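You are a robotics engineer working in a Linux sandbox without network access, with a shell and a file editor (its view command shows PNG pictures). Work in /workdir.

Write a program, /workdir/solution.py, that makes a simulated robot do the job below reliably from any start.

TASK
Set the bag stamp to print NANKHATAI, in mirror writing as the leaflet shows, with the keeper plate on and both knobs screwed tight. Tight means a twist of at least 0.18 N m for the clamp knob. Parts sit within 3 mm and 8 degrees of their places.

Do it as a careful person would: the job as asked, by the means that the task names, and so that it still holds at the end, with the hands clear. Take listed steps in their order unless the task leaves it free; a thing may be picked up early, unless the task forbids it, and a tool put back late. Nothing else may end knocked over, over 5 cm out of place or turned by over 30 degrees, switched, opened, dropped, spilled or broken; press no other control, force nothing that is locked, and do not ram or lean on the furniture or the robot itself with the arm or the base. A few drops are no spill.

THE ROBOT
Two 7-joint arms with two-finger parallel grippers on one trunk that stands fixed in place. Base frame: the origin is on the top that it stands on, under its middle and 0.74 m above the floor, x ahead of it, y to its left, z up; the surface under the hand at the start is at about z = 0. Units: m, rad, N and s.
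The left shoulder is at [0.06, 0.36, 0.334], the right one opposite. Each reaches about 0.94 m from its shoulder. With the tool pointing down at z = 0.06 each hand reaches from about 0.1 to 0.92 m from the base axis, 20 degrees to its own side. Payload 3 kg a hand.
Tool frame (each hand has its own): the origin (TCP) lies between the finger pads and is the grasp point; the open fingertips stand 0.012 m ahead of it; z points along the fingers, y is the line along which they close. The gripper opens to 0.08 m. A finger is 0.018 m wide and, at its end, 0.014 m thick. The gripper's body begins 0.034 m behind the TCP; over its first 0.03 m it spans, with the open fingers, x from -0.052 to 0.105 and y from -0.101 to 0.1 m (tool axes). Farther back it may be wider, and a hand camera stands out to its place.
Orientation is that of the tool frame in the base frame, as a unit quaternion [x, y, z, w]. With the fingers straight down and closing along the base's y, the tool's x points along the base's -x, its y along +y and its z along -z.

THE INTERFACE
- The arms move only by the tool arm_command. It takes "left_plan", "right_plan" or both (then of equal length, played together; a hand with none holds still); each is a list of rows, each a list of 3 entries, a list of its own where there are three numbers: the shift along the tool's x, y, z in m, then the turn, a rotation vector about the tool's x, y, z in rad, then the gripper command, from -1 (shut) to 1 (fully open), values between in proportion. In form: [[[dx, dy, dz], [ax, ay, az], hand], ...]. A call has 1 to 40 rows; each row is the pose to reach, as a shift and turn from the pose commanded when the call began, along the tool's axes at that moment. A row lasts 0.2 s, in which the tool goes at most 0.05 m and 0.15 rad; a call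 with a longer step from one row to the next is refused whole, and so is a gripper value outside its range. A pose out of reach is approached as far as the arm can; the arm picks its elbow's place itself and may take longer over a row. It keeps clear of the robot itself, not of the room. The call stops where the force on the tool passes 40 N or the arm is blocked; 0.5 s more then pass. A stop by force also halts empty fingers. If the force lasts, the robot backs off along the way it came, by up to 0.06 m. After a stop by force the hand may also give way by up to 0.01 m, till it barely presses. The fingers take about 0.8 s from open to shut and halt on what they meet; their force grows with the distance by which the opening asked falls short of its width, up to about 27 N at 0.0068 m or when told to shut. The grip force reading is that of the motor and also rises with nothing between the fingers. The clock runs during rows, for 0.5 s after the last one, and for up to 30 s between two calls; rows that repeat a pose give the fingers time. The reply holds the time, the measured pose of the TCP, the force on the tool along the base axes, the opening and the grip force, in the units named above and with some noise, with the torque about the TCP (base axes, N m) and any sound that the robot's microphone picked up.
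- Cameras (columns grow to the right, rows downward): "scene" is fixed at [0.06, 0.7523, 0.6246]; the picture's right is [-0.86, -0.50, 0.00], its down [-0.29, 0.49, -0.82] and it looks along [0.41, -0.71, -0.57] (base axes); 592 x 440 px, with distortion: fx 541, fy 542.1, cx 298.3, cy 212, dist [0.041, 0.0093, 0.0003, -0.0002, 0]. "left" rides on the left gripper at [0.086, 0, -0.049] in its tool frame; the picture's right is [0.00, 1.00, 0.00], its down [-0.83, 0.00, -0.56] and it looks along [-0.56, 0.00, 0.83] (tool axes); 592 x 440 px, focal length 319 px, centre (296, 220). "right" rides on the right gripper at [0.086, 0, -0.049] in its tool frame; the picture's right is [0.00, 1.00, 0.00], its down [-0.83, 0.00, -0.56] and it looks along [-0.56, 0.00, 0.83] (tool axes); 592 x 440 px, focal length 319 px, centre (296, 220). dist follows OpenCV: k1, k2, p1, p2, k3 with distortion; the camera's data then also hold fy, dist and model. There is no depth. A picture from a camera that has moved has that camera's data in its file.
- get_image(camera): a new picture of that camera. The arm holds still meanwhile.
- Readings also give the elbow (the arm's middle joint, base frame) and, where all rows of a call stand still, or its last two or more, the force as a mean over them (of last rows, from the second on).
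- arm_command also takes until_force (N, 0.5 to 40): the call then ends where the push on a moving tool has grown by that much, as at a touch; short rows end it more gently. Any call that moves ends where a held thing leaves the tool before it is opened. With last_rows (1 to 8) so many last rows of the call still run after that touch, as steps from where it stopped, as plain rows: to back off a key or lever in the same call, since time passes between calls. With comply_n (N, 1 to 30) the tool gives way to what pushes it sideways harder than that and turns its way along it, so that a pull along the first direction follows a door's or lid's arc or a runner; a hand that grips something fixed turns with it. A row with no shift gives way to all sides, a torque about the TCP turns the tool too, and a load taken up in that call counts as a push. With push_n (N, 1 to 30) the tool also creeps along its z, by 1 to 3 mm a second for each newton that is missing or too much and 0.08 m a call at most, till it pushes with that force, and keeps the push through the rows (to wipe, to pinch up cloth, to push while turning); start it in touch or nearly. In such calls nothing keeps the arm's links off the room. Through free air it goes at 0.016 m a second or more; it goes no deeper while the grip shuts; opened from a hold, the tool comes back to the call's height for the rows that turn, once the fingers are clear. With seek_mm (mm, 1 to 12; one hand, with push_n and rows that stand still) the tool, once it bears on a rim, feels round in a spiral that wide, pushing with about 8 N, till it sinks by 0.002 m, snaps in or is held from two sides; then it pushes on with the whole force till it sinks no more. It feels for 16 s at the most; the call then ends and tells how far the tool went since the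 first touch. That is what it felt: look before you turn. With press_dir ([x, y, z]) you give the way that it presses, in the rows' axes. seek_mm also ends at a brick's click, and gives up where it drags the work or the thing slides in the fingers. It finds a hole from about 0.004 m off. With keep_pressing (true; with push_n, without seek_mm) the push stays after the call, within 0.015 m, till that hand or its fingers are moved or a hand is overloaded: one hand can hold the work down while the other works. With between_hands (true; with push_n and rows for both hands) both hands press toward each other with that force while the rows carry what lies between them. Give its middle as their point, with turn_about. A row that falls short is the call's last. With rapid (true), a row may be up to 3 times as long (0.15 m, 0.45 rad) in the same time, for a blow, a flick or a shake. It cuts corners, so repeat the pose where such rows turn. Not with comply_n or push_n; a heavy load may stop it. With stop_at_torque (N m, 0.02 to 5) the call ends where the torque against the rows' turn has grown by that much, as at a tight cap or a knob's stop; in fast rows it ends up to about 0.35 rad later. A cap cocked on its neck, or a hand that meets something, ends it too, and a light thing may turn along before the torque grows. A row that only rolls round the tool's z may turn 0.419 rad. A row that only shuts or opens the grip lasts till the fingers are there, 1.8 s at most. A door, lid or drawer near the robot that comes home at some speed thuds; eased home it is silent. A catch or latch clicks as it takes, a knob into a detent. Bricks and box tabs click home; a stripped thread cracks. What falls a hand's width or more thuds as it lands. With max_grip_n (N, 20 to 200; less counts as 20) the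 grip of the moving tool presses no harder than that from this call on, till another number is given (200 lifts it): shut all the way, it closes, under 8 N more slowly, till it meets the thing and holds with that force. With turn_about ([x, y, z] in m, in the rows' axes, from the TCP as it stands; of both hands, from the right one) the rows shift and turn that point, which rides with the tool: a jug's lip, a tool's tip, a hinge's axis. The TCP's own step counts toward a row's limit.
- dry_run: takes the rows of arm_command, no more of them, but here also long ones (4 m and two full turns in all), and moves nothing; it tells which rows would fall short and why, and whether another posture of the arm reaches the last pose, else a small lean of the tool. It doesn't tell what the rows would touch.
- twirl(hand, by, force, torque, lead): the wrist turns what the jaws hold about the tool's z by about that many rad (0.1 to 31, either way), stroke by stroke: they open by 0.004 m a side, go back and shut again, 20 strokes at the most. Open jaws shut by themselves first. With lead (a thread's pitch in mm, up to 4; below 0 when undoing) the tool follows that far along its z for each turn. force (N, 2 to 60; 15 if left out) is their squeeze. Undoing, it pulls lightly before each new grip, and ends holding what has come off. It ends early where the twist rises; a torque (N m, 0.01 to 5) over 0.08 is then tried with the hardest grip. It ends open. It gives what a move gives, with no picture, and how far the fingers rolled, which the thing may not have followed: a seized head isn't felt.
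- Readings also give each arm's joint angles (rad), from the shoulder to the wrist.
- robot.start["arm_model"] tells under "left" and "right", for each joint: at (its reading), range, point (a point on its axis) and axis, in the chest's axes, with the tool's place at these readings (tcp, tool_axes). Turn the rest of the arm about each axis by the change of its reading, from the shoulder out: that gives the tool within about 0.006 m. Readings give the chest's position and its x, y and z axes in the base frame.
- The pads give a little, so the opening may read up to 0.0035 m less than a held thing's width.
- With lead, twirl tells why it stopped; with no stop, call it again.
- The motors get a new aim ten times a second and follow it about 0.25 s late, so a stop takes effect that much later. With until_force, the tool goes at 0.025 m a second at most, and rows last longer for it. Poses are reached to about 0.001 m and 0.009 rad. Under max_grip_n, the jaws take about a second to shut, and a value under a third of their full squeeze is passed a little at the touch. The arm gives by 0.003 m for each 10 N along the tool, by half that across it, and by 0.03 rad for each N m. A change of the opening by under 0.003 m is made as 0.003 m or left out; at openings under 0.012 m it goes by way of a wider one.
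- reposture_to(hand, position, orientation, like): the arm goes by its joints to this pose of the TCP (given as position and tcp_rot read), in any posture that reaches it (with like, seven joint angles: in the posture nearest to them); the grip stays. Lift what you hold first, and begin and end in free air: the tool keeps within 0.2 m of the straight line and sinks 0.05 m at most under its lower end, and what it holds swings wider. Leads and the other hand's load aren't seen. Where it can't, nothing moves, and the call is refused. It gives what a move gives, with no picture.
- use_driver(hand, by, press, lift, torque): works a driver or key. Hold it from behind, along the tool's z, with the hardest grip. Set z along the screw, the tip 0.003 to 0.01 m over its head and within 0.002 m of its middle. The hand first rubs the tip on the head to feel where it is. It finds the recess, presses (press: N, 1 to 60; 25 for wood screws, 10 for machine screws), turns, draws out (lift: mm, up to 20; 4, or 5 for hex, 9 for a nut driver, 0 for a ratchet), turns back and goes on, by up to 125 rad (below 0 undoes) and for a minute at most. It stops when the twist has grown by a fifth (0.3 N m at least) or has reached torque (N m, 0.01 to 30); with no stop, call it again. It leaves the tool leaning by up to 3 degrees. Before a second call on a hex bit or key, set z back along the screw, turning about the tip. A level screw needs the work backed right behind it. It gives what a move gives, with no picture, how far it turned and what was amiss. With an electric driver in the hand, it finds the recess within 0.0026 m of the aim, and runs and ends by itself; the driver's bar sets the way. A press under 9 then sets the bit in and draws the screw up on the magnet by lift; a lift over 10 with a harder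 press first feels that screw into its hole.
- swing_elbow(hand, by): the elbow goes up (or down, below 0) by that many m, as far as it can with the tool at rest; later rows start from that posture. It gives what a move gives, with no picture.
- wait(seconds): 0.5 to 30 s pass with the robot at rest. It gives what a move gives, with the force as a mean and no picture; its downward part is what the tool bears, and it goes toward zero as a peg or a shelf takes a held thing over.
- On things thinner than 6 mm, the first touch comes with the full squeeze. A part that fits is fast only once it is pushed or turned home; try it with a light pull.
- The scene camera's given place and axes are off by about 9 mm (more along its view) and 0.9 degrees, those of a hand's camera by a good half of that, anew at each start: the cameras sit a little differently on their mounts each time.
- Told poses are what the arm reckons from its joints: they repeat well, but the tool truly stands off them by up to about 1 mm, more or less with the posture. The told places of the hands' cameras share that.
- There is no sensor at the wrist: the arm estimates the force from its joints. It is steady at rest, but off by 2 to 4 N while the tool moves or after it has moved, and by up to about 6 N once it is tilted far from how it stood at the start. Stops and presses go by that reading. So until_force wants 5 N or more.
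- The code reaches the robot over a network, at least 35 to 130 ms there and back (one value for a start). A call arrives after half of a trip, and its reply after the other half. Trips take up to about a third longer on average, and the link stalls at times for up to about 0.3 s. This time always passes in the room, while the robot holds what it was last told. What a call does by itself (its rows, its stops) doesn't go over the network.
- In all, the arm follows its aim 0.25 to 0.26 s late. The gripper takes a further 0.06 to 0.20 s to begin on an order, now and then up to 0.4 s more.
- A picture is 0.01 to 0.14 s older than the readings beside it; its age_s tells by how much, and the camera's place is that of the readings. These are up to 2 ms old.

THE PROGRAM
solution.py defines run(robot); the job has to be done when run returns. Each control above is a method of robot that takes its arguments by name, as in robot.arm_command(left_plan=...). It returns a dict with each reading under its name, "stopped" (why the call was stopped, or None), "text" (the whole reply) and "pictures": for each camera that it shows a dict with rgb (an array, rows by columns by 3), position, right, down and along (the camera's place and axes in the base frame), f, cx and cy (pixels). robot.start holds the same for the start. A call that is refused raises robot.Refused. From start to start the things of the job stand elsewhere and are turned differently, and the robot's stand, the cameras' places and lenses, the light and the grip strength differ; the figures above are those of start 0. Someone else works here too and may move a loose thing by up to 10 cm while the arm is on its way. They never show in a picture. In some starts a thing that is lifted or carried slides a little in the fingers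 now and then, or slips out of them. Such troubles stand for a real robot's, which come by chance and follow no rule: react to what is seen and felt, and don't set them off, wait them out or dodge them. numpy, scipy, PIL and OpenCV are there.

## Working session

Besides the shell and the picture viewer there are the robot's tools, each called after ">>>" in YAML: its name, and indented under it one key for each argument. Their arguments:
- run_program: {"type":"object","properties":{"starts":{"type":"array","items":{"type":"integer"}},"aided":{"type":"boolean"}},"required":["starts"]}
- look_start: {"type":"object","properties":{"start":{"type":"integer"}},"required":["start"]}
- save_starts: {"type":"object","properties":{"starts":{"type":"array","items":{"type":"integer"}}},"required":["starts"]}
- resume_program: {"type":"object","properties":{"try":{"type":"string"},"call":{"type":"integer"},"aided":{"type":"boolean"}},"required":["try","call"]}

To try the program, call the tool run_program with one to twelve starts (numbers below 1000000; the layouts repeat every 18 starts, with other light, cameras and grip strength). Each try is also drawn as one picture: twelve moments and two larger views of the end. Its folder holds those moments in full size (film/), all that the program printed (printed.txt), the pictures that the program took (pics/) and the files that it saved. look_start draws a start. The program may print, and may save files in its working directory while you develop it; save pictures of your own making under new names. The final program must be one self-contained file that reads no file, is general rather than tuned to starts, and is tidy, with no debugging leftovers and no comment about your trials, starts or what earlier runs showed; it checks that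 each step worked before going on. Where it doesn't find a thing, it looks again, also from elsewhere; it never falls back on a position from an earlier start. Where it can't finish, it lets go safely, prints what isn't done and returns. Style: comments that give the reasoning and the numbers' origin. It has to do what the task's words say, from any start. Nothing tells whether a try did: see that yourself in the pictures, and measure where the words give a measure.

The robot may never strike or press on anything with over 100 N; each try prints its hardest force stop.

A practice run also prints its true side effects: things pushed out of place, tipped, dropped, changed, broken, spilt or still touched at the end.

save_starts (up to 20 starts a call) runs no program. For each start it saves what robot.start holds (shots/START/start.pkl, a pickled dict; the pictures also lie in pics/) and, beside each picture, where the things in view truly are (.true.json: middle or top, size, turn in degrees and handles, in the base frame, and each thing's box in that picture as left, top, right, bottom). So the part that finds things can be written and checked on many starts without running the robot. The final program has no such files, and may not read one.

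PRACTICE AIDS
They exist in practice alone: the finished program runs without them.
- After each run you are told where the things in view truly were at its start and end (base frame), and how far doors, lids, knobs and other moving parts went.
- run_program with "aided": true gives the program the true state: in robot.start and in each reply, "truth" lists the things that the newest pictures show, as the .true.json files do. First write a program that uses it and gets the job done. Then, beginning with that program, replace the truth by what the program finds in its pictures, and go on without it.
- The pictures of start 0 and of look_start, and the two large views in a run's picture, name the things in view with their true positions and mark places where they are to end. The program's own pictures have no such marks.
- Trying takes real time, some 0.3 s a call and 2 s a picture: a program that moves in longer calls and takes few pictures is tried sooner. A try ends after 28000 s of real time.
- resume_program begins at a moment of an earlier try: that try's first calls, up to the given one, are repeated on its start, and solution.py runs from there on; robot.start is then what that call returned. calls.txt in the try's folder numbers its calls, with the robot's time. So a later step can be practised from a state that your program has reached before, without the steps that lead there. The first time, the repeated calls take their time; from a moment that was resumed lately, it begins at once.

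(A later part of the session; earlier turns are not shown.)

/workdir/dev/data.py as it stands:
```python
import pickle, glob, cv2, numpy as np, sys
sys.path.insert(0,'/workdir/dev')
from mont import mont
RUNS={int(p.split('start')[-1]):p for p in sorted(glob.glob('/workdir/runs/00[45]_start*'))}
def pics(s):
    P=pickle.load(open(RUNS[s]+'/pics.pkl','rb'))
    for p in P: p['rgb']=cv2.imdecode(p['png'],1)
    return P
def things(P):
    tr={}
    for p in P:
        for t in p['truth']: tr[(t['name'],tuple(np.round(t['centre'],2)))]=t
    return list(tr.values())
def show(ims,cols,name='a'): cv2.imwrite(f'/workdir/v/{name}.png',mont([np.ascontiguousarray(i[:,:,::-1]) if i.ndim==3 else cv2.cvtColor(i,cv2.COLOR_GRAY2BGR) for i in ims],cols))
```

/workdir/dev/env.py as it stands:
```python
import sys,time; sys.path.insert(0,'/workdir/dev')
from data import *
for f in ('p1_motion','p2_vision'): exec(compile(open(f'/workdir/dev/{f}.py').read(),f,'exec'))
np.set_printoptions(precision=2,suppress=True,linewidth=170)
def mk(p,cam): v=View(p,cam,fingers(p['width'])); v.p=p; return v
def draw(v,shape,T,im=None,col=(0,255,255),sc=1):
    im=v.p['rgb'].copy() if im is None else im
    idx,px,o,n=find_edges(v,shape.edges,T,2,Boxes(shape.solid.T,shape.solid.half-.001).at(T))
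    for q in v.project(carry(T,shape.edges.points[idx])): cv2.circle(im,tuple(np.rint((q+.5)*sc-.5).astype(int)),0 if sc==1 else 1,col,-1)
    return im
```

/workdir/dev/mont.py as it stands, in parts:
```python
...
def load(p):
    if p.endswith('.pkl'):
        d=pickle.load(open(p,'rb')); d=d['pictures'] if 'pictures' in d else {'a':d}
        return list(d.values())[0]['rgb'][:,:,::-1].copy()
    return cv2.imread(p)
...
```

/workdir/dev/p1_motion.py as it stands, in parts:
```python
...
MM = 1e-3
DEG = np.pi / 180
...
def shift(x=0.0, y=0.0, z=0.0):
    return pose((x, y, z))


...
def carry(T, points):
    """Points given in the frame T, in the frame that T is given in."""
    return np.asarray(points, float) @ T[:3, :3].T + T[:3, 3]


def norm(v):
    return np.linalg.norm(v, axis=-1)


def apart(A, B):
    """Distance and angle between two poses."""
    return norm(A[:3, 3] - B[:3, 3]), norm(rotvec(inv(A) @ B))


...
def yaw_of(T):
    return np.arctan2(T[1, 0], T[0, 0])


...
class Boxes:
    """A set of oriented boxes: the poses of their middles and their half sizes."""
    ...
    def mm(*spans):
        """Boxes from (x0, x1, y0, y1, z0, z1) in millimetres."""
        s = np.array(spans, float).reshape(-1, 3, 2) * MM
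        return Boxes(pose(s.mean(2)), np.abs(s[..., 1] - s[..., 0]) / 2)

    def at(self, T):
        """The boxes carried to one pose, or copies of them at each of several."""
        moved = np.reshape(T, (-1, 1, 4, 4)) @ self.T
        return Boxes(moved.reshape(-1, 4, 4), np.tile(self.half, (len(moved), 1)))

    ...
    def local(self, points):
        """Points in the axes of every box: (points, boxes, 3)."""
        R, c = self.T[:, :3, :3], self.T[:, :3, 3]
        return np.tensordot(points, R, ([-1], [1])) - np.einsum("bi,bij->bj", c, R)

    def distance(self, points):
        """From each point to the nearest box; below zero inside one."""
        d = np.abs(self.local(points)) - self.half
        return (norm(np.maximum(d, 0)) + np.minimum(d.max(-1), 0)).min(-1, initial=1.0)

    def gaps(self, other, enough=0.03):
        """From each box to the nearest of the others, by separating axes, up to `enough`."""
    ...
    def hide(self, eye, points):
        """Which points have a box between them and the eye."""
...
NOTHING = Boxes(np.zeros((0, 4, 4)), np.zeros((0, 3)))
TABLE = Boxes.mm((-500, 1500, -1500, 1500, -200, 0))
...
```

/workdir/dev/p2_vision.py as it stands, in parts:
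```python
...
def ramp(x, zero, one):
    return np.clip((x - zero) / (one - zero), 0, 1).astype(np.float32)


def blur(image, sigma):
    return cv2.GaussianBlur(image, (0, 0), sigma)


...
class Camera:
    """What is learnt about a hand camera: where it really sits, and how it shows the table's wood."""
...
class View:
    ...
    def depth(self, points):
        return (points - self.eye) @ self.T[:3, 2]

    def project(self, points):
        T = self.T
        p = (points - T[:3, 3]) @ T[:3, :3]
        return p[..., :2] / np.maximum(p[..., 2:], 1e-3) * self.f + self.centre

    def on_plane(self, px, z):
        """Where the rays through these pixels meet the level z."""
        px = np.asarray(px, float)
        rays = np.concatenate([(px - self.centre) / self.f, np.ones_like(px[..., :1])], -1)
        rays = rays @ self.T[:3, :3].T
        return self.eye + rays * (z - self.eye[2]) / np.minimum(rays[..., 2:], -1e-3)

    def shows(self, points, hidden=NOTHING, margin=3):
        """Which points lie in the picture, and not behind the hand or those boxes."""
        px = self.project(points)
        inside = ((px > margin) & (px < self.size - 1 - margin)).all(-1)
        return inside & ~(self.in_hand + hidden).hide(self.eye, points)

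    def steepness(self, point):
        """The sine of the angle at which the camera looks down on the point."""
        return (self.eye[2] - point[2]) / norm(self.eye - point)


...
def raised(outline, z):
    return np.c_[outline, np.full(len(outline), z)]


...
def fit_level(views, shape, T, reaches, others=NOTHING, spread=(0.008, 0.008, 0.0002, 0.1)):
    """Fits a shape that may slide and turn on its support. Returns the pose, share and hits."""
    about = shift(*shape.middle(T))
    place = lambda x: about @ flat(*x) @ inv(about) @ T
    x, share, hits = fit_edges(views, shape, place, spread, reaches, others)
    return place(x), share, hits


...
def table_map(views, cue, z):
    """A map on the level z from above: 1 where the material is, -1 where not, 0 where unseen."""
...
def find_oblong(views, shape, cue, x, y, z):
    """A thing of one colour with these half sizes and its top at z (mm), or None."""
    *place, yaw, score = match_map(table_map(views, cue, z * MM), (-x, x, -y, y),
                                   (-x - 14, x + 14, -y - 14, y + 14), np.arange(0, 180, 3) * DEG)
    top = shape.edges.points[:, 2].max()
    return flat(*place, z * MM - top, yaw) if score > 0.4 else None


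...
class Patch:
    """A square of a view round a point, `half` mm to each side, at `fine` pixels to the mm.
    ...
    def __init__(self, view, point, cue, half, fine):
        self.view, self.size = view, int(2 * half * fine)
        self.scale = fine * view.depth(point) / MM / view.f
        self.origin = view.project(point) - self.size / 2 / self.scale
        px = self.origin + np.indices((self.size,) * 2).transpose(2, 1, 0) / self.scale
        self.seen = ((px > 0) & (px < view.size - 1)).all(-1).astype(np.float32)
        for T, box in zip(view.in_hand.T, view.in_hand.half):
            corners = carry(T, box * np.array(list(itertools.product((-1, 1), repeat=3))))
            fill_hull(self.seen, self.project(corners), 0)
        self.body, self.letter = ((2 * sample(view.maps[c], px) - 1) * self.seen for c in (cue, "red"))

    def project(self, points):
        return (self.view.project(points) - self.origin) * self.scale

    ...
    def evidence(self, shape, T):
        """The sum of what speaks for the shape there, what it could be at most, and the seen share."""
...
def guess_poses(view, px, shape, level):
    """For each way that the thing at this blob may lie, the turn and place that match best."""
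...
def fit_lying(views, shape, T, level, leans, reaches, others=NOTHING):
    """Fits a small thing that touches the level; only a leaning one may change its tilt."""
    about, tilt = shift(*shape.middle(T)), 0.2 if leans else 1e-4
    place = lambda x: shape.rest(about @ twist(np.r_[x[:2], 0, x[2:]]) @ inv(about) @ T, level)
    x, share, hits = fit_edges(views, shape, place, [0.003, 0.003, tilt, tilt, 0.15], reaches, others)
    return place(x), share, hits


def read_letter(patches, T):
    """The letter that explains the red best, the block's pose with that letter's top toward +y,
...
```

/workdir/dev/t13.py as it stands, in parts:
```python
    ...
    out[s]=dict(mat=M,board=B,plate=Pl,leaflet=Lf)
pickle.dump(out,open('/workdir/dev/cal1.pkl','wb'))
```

```bash
cd /workdir && cat > dev/p3_scene.py <<'E'


# ----------------------------------------------------------------------------------------------
# What is known of the table
# ----------------------------------------------------------------------------------------------

# The table stands in a corner; the arms keep inside the nearest that its two walls come.
WALLS = Boxes.mm((755, 900, -1500, 1500, 0, 1500), (-500, 900, -800, -680, 0, 1500))
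STAND = Boxes.mm((-200, 110, -90, 90, 0, 400))              # clamped to the table between the arms
UNSEEN = Boxes.mm((120, 760, -680, 700, 0, 65), (430, 760, -450, 360, 0, 170),
                  (500, 760, -450, 360, 0, 275))            # all that may be there before looking


@dataclass(eq=False)
class Thing:
    """A loose part: its pose, the level that it touches, and the views that have shown it so."""
    shape: Shape
    T: np.ndarray
    level: float = 0.0
    leans: bool = False
    letter: str = ""
    views: list = field(default_factory=list)

    @property
    def solid(self):
        return self.shape.solid.at(self.T)

    @property
    def middle(self):
        return self.shape.middle(self.T)

    @property
    def is_block(self):
        return self.shape.cue == "cream"

    @property
    def upright(self):
        return self.T[2, 2] > np.cos(8 * DEG)

    @property
    def sure(self):
        """Height and tilt are known only from two directions, 20 degrees or more apart."""
        sights = np.array([view.eye - self.middle for view in self.views]).reshape(-1, 3)
        sights /= norm(sights)[:, None]
        return (sights @ sights.T).min(initial=1) < np.cos(20 * DEG)


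def pocket(k):
    """The k-th letter's place in the holder. A stamp is set from right to left."""
    return shift((len(WORD) // 2 - k) * PITCH * MM, 0, POCKET_FLOOR * MM)


class Scene:
    def __init__(self):
        self.holder = self.leaflet = self.mat = self.board = None
        self.rests = self.cloth = NOTHING
        self.plate = None       # while it lies about
        self.loose = []         # blocks and knobs that lie about
        self.fitted = []        # what has been put on the holder, in the holder's frame

    @property
    def blocks(self):
        return [thing for thing in self.loose if thing.is_block]

    @property
    def knobs(self):
        return [thing for thing in self.loose if not thing.is_block]

    def supports(self):
        """The flat things that something may lie on or lean against."""
        known = ((MAT, self.mat), (BOARD, self.board), (HOLDER, self.holder))
        boxes = sum((shape.solid.at(T) for shape, T in known if T is not None), self.rests)
        return boxes + (self.plate.solid if self.plate else NOTHING)

    def fitted_solid(self):
        return sum((thing.solid.at(self.holder) for thing in self.fitted), NOTHING)

    def screens(self):
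        """The things with red on them that are no part of the job."""
        return self.cloth + (NOTHING if self.leaflet is None else LEAFLET.solid.at(self.leaflet))

    def things(self, but=None):
        return sum((thing.solid for thing in self.loose if thing is not but), self.fitted_solid())

    def obstacles(self, but=None):
        fixtures = TABLE + WALLS + STAND + (UNSEEN if self.leaflet is None else self.screens())
        return fixtures + self.supports() + self.things(but)

    def levels(self, point):
        """The heights of the table and of the supports within a block's length of the point."""
        boxes = self.supports()
        near = norm(np.maximum(np.abs(boxes.local(point)) - boxes.half, 0)[:, :2]) < 0.025
        wide = boxes.half[:, :2].min(1) > 0.004
        return sorted({0.0, *np.round(boxes.T[:, 2, 3] + boxes.half[:, 2], 3)[near & wide]})

    def is_possible(self, shape, T, level, leans):
        """A thing can't cut into a support, float beside one, or lean on nothing."""
        supports = self.supports()
        gap = shape.solid.at(T).gaps(Boxes(supports.T, supports.half - [0, 0, 0.002])).min()
        under = np.r_[shape.middle(T)[:2], level - 0.002]
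        borne = level == 0 or supports.distance(under) < 0.004
        higher = shape.solid.at(shift(z=0.002) @ T).gaps(supports + self.things()).min()
        return gap > -0.003 and borne and (not leans or higher < 0.005)

    def map_large_things(self, views):
        """Places the boards, the plate, the leaflet and the cloth, as far as the views show them."""
        def find(shape, cue, *size):
            T = find_oblong(views, shape, cue, *size)
            return None if T is None else fit_level(views, shape, T, [8, 4, 2])[0]

        self.mat, self.board = find(MAT, "grey", 110, 110, 8), find(BOARD, "green", 140, 85, 8)
        self.leaflet = fit_level(views, LEAFLET, self.leaflet, [14, 8, 4, 2])[0]
        T = find(PLATE, "brass", 133, 21, 24)
        if T is not None:
            self.plate, self.rests = Thing(PLATE, T, T[2, 3]), RESTS.at(T)
        red = table_map(views, "red", 0.03) > 0
        red &= LEAFLET.solid.at(self.leaflet).distance(raised(GRID.reshape(-1, 2), 0.03)).reshape(red.shape) > 0.03
        cloth = ndimage.binary_closing(blur(red.astype(np.float32), 0.02 / CELL) > 0.15)
        cloth &= ndimage.binary_dilation(red, iterations=2)
        # Strips across the patch where red is dense cover the cloth; it is soft, so half its height.
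        for row in range(0, len(cloth), 6):
            xy = GRID[row:row + 6][cloth[row:row + 6]] / MM
            if len(xy):
                self.cloth += Boxes.mm((*np.c_[xy.min(0) - 2, xy.max(0) + 2].ravel(), 0, 35))

    # Blocks and knobs

    def blobs(self, view, is_block):
        """Pixels that may belong to a block, by its red, or to a knob, by a dark disc of its size."""
        if is_block:
            _, _, stats, px = cv2.connectedComponentsWithStats((view.maps["red"] > 0.5).astype(np.uint8))
            px, size, least, most = px[1:], np.sqrt(stats[1:, cv2.CC_STAT_AREA]), 0.0012, 0.03
        else:
            dark = (blur(view.maps["dark"], 1.5) > 0.5).astype(np.uint8)
            radius = cv2.distanceTransform(cv2.morphologyEx(dark, cv2.MORPH_CLOSE, np.ones((5, 5))), cv2.DIST_L2, 5)
            peaks = (radius == ndimage.maximum_filter(radius, 21)) & (radius > 5)
            px, size, least, most = np.argwhere(peaks)[:, ::-1].astype(float), radius[peaks], 0.0085, 0.018
        points = view.on_plane(px, 0.02)
        size = size * view.depth(points) / view.f
        screens = self.screens()
        screens = Boxes(screens.T, screens.half + 0.008)
        if not is_block and self.mat is not None:
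            screens += MAT.solid.at(shift(z=0.016) @ self.mat)
        keep = (view.shows(points, screens, margin=8) & (size > least) & (size < most)
                & (norm(points - view.eye) < 0.45) & (view.eye[2] - 0.02 > 0.5 * norm(points - view.eye)))
        return list(zip(px[keep], points[keep]))

    def explains(self, view, px):
        """Whether a known thing covers this pixel."""
        known = self.things()
        return Boxes(known.T, known.half + 0.002).hide(view.eye, view.on_plane(px[None], 0))[0]

    def weigh(self, patches, shape, T):
        """How far the patches bear the shape out: in all (mm^2), and as a share of the most."""
        total, most, _ = sum(patch.evidence(shape, T) for patch in patches)
        return total / 4, total / most

    def identify(self, view, px, is_block, views):
        """The thing at a blob, in the pose that suits the views best; None if there is none."""
        point, shape = view.on_plane(px, 0.02), BLANK if is_block else KNOB
        others = self.things() + self.screens()
        near = [v for v in views if v is not view and v.shows(point[None], others, 20)[0]
                and v.steepness(point) > 0.5]
        views = [view] + sorted(near, key=lambda v: norm(v.eye - point))[:3]
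        levels = self.levels(point)
        guesses = guess_poses(view, px, ANY_LETTER if is_block else KNOB, levels[0])
        found = []
        for (_, start, leans), level in itertools.product(guesses[:5], levels):
            mark = carry(start, shape.mark)
            start = shift(*view.on_plane(view.project(mark), mark[2] + level - levels[0]) - mark) @ start
            T = fit_lying([view], shape, start, level, leans, [3, 2], others)[0]
            T, share, hits = fit_lying(views, shape, T, level, leans, [3, 2], others)
            thing = Thing(shape, T, level, leans, views=views)
            patches = [Patch(v, thing.middle, shape.cue, 26, 2) for v in views]
            if is_block:
                letter, thing.T, _ = read_letter(patches, T)
            total, part = self.weigh(patches, BLOCKS[letter] if is_block else KNOB, thing.T)
            # An edge point found counts as much as 8 mm^2 of colour, one missed against it; the
            # rarer and the impossible poses have to be better by a margin.
            score = (total + 8 * hits * (2 - 1 / max(share, 0.1))) / len(views)
            score -= 60 * leans + 250 * (not self.is_possible(shape, T, level, leans))
            found.append((score, part, share, thing))
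        score, part, share, thing = max(found, key=lambda entry: entry[0])
        thing.dbg = [(round(f[0]), round(f[1], 2), round(f[2], 2), round(np.arccos(f[3].T[2, 2].clip(-1, 1)) / DEG), f[3].level) for f in sorted(found, key=lambda e: -e[0])[:3]]
        self.last = thing
        if part < 0.25 or share < 0.4:
            return None
        self.read(thing)
        return thing

    def read(self, thing):
        """Names a standing block's letter if the views leave no doubt, and fits it with it."""
        views = [view for view in thing.views if view.steepness(thing.middle) > 0.6][-4:]
        if not (thing.is_block and thing.upright and views) or thing.letter:
            return
        letter, T, margin = read_letter([Patch(v, thing.middle, "cream", 26, 2) for v in views], thing.T)
        T = fit_lying(views, BLOCKS[letter], T, thing.level, thing.leans, [2, 2], self.things(thing))[0]
        again, T, margin = read_letter([Patch(v, thing.middle, "cream", 26, 3) for v in views], T)
        thing.margin = margin
        if again == letter and margin > 0.08:
            thing.letter, thing.shape, thing.T = letter, BLOCKS[letter], T

    def discover(self, views):
        """Adds the blocks and knobs that the views show and that are not known yet."""
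        for is_block in (True, False):
            blobs = [(norm(point - view.eye) / view.steepness(point) ** 2, view, px)
                     for view in views for px, point in self.blobs(view, is_block)]
            for _, view, px in sorted(blobs, key=lambda blob: blob[0]):
                if not self.explains(view, px):
                    thing = self.identify(view, px, is_block, views)
                    if thing and self.things().distance(thing.middle) > 0.002:
                        self.loose.append(thing)
                    else: print('   rej', is_block, view.on_plane(px, .02), self.last.dbg[0])
E
cat >> dev/env.py <<'E'
exec(compile(open('/workdir/dev/p3_scene.py').read(),'p3','exec'))
def setup(s):
    C=pickle.load(open('/workdir/dev/cal1.pkl','rb')); P=pics(s); cams={a:Camera() for a in('left','right')}
    for a in cams: cams[a].mount,H,cams[a].wood=C[s,a]
    V=[mk(p,cams[p['arm']]) for p in P]
    sc=Scene(); sc.holder=H; sc.leaflet=C[s]['leaflet']; sc.map_large_things([v for v in V if v.p['label']=='survey'])
    return sc,V,things(P)
def compare(th,tr):
    c=carry(th.T,[0,0,.0155 if th.is_block else .006]); t=min(tr,key=lambda t:norm(c-t['centre']))
    tilt=np.arccos(th.T[2,2].clip(-1,1))/DEG; per=180 if th.letter in 'NHI' else 360
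    dy=(yaw_of(th.T)/DEG-t['yaw']+per/2)%per-per/2 if th.is_block and t['tilt']<5 else 0
    e=(c-t['centre'])*1e3
    bad=norm(e)>3 or abs(tilt-t['tilt'])>6 and th.is_block or abs(dy)>4 or (th.is_block and t['tilt']<5 and th.letter.lower()!=t['name'][7])
    return bad,f"{'BAD' if bad else '   '} {t['name'][6:8]} {th.letter or '-'} tilt {t['tilt']}/{tilt:.0f} e {e.round(1)} dyaw {dy:.1f} m {getattr(th,'margin',0):.2f} n{len(th.views)} {int(th.sure)} {getattr(th,'dbg','')}".replace('np.float64','').replace('np.float32','')
E
cat > dev/t14.py <<'E'
exec(open('/workdir/dev/env.py').read())
for s in [int(a) for a in sys.argv[1:]] or RUNS:
    sc,V,tr=setup(s); t0=time.process_time()
    sc.discover([v for v in V if v.p['label'] in('survey','board')])
    print('start',s,len(sc.blocks),len(sc.knobs),'cloth',len(sc.cloth.T),'cpu %.1f'%(time.process_time()-t0))
    for th in sc.loose:
        bad,txt=compare(th,tr)
        if bad or len(sys.argv)==2: print(txt)
E
python3 dev/t14.py 0
```

```text
Traceback (most recent call last):
  File "/workdir/dev/t14.py", line 4, in <module>
    sc.discover([v for v in V if v.p['label'] in('survey','board')])
    ~~~~~~~~~~~^^^^^^^^^^^^^^^^^^^^^^^^^^^^^^^^^^^^^^^^^^^^^^^^^^^^^
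  File "p3", line 210, in discover
  File "p3", line 166, in identify
  File "p2_vision", line 515, in guess_poses
  File "p2_vision", line 467, in __init__
  File "p2_vision", line 34, in fill_hull
cv2.error: OpenCV(4.12.0) :-1: error: (-5:Bad argument) in function 'fillConvexPoly'
> Overload resolution failed:
>  - Layout of the output array img is incompatible with cv::Mat
>  - Expected Ptr<cv::UMat> for argument 'img'
```

```bash
cd /workdir && python3 - <<'E'
import re
p='dev/p2_vision.py'; s=open(p).read()
s=s.replace("px = self.origin + np.indices((self.size,) * 2).transpose(2, 1, 0) / self.scale","px = self.origin + np.stack(np.meshgrid(*[np.arange(self.size)] * 2), -1) / self.scale")
open(p,'w').write(s)
E
export OMP_NUM_THREADS=1; python3 dev/t14.py 0
```

```text
   rej True [0.26 0.31 0.02] (131, np.float64(0.07), 0.62, 0, np.float64(0.008))
   rej True [0.23 0.29 0.02] (312, np.float64(0.18), 0.68, 0, np.float64(0.008))
   rej True [0.26 0.11 0.02] (227, np.float64(0.16), 0.58, 0, np.float64(0.008))
   rej True [0.26 0.11 0.02] (-134, np.float64(0.02), 0.42, 118, np.float64(0.008))
   rej True [0.26 0.31 0.02] (191, np.float64(0.01), 0.74, 0, np.float64(0.008))
   rej True [0.22 0.3  0.02] (302, np.float64(0.18), 0.67, 0, np.float64(0.008))
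   rej True [0.26 0.32 0.02] (160, np.float64(0.14), 0.59, 0, np.float64(0.008))
   rej True [0.26 0.12 0.02] (267, np.float64(0.1), 0.65, 0, np.float64(0.008))
   rej True [0.22 0.28 0.02] (187, np.float64(0.05), 0.64, 0, np.float64(0.008))
   rej True [0.24 0.11 0.02] (-72, np.float64(-0.02), 0.42, 98, np.float64(0.008))
   rej True [ 0.4  -0.59  0.02] (-56, np.float64(-0.1), 0.62, 90, 0.0)
   rej True [ 0.5  -0.53  0.02] (-433, np.float64(-0.18), 0.47, 127, 0.0)
   rej True [0.26 0.1  0.02] (290, np.float64(0.13), 0.67, 0, np.float64(0.008))
   rej True [ 0.5  -0.55  0.02] (17, np.float64(0.13), 0.0, 98, 0.0)
   rej True [ 0.52 -0.56  0.02] (44, np.float64(0.27), 0.0, 90, 0.0)
   rej True [ 0.46 -0.46  0.02] (-551, np.float64(-0.85), 0.16, 27, np.float64(0.008))
start 0 8 2 cloth 3 cpu 7.7
     e E tilt 0/0 e [-0.9  0.9 -0.5] dyaw 3.6 m 0.10 n4 1 [(445, (0.31), 0.62, 0, (0.008)), (-98, (0.06), 0.42, 22, (0.008)), (-246, (-0.07), 0.38, 22, (0.008))]
BAD  n - tilt 0/0 e [-0.2  1.1 -0.5] dyaw -0.3 m 0.06 n4 1 [(474, (0.34), 0.64, 0, (0.008)), (180, (0.22), 0.53, 13, (0.008)), (-142, (-0.06), 0.48, 25, (0.008))]
     a - tilt 98/98 e [ 0.2 -0.4  0.1] dyaw 0.0 m 0.00 n4 1 [(702, (0.53), 0.74, 98, 0.0), (44, (0.52), 0.52, 109, 0.0), (-204, (0.25), 0.43, 111, 0.0)]
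     l L tilt 0/0 e [ 0.7 -0.5 -0.5] dyaw 2.6 m 0.62 n4 1 [(488, (0.37), 0.67, 0, (0.008)), (33, (0.06), 0.56, 23, (0.008)), (-310, (-0.23), 0.43, 28, (0.008))]
     k K tilt 0/0 e [-1.1  0.1 -0.5] dyaw -1.2 m 0.28 n3 1 [(474, (0.33), 0.62, 0, 0.0), (104, (0.2), 0.47, 24, 0.0), (-114, (0.09), 0.54, 0, (0.008))]
     a - tilt 98/98 e [-1.4  0.4  0.1] dyaw 0.0 m 0.00 n4 1 [(873, (0.72), 0.75, 98, 0.0), (337, (0.72), 0.59, 111, 0.0), (148, (0.28), 0.43, 90, 0.0)]
     n - tilt 90/90 e [-1.   0.3  0. ] dyaw 0.0 m 0.00 n4 1 [(804, (0.61), 0.63, 90, 0.0), (329, (0.65), 0.56, 73, 0.0), (34, (0.59), 0.23, 98, 0.0)]
     a - tilt 98/98 e [-0.6 -0.5  0.1] dyaw 0.0 m 0.00 n2 1 [(871, (0.85), 0.71, 98, 0.0), (410, (0.55), 0.47, 90, 0.0), (378, (0.9), 0.59, 119, 0.0)]
    kn - tilt 0/0 e [-1.   0.6  0. ] dyaw 0.0 m 0.00 n3 1 [(662, (0.62), 0.75, 0, (0.008)), (473, (0.59), 0.64, 15, (0.008)), (234, (0.57), 0.41, 45, (0.008))]
    kn - tilt 0/0 e [-0.5 -0.1  0. ] dyaw 0.0 m 0.00 n2 1 [(629, (0.71), 0.68, 0, (0.008)), (479, (0.65), 0.61, 18, (0.008)), (314, (0.61), 0.46, 45, (0.008))]
```

```bash
cd /workdir && wc -l dev/*.py
```

```text
## Physics (run 006)
Insert with truth works (until_force 6, step 2mm); after a force stop "the commanded pose now lies on the row's line, as far along as the tool got". Grip widths read: block y 18.4-18.7, plate 41.5, knob 24.8-25.2.
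Start 0 has slips (block slid 3.5mm, plate 2mm). Knob: touches thread with its bottom at z=28, seated z=22; pitch 1mm, ~38 rad; twirl(by=20,torque=.25,lead=1) does ~17 rad in 60 s; stopped='the twist at the wrist rose to the torque asked for'; ends open (39mm). Holder heavy: did not turn at .25 Nm, drifted 3mm. Holder sides reflect wood.
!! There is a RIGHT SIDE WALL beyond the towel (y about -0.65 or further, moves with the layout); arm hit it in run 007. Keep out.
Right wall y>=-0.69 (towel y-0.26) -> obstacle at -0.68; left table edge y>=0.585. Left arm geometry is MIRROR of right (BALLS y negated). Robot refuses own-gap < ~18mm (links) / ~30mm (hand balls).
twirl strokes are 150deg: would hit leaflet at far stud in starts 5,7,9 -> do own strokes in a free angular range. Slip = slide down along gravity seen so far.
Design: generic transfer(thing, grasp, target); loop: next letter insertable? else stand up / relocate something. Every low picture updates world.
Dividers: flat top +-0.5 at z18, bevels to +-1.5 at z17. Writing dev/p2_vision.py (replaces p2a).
    58 dev/base.py
    14 dev/data.py
    29 dev/e1.py
    28 dev/e2.py
    69 dev/e3.py
    73 dev/e4.py
    53 dev/e5.py
    24 dev/env.py
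    23 dev/meas.py
    17 dev/mont.py
   468 dev/p1_motion.py
   556 dev/p2_vision.py
   196 dev/p2a.py
   213 dev/p3_scene.py
     8 dev/sh.py
    33 dev/t1.py
    15 dev/t10.py
     8 dev/t11.py
    12 dev/t12.py
    24 dev/t13.py
     8 dev/t14.py
    24 dev/t2.py
    16 dev/t3.py
    22 dev/t4.py
     5 dev/t5.py
    15 dev/t6.py
    16 dev/t7.py
    10 dev/t8.py
    16 dev/t9.py
  2053 total
```

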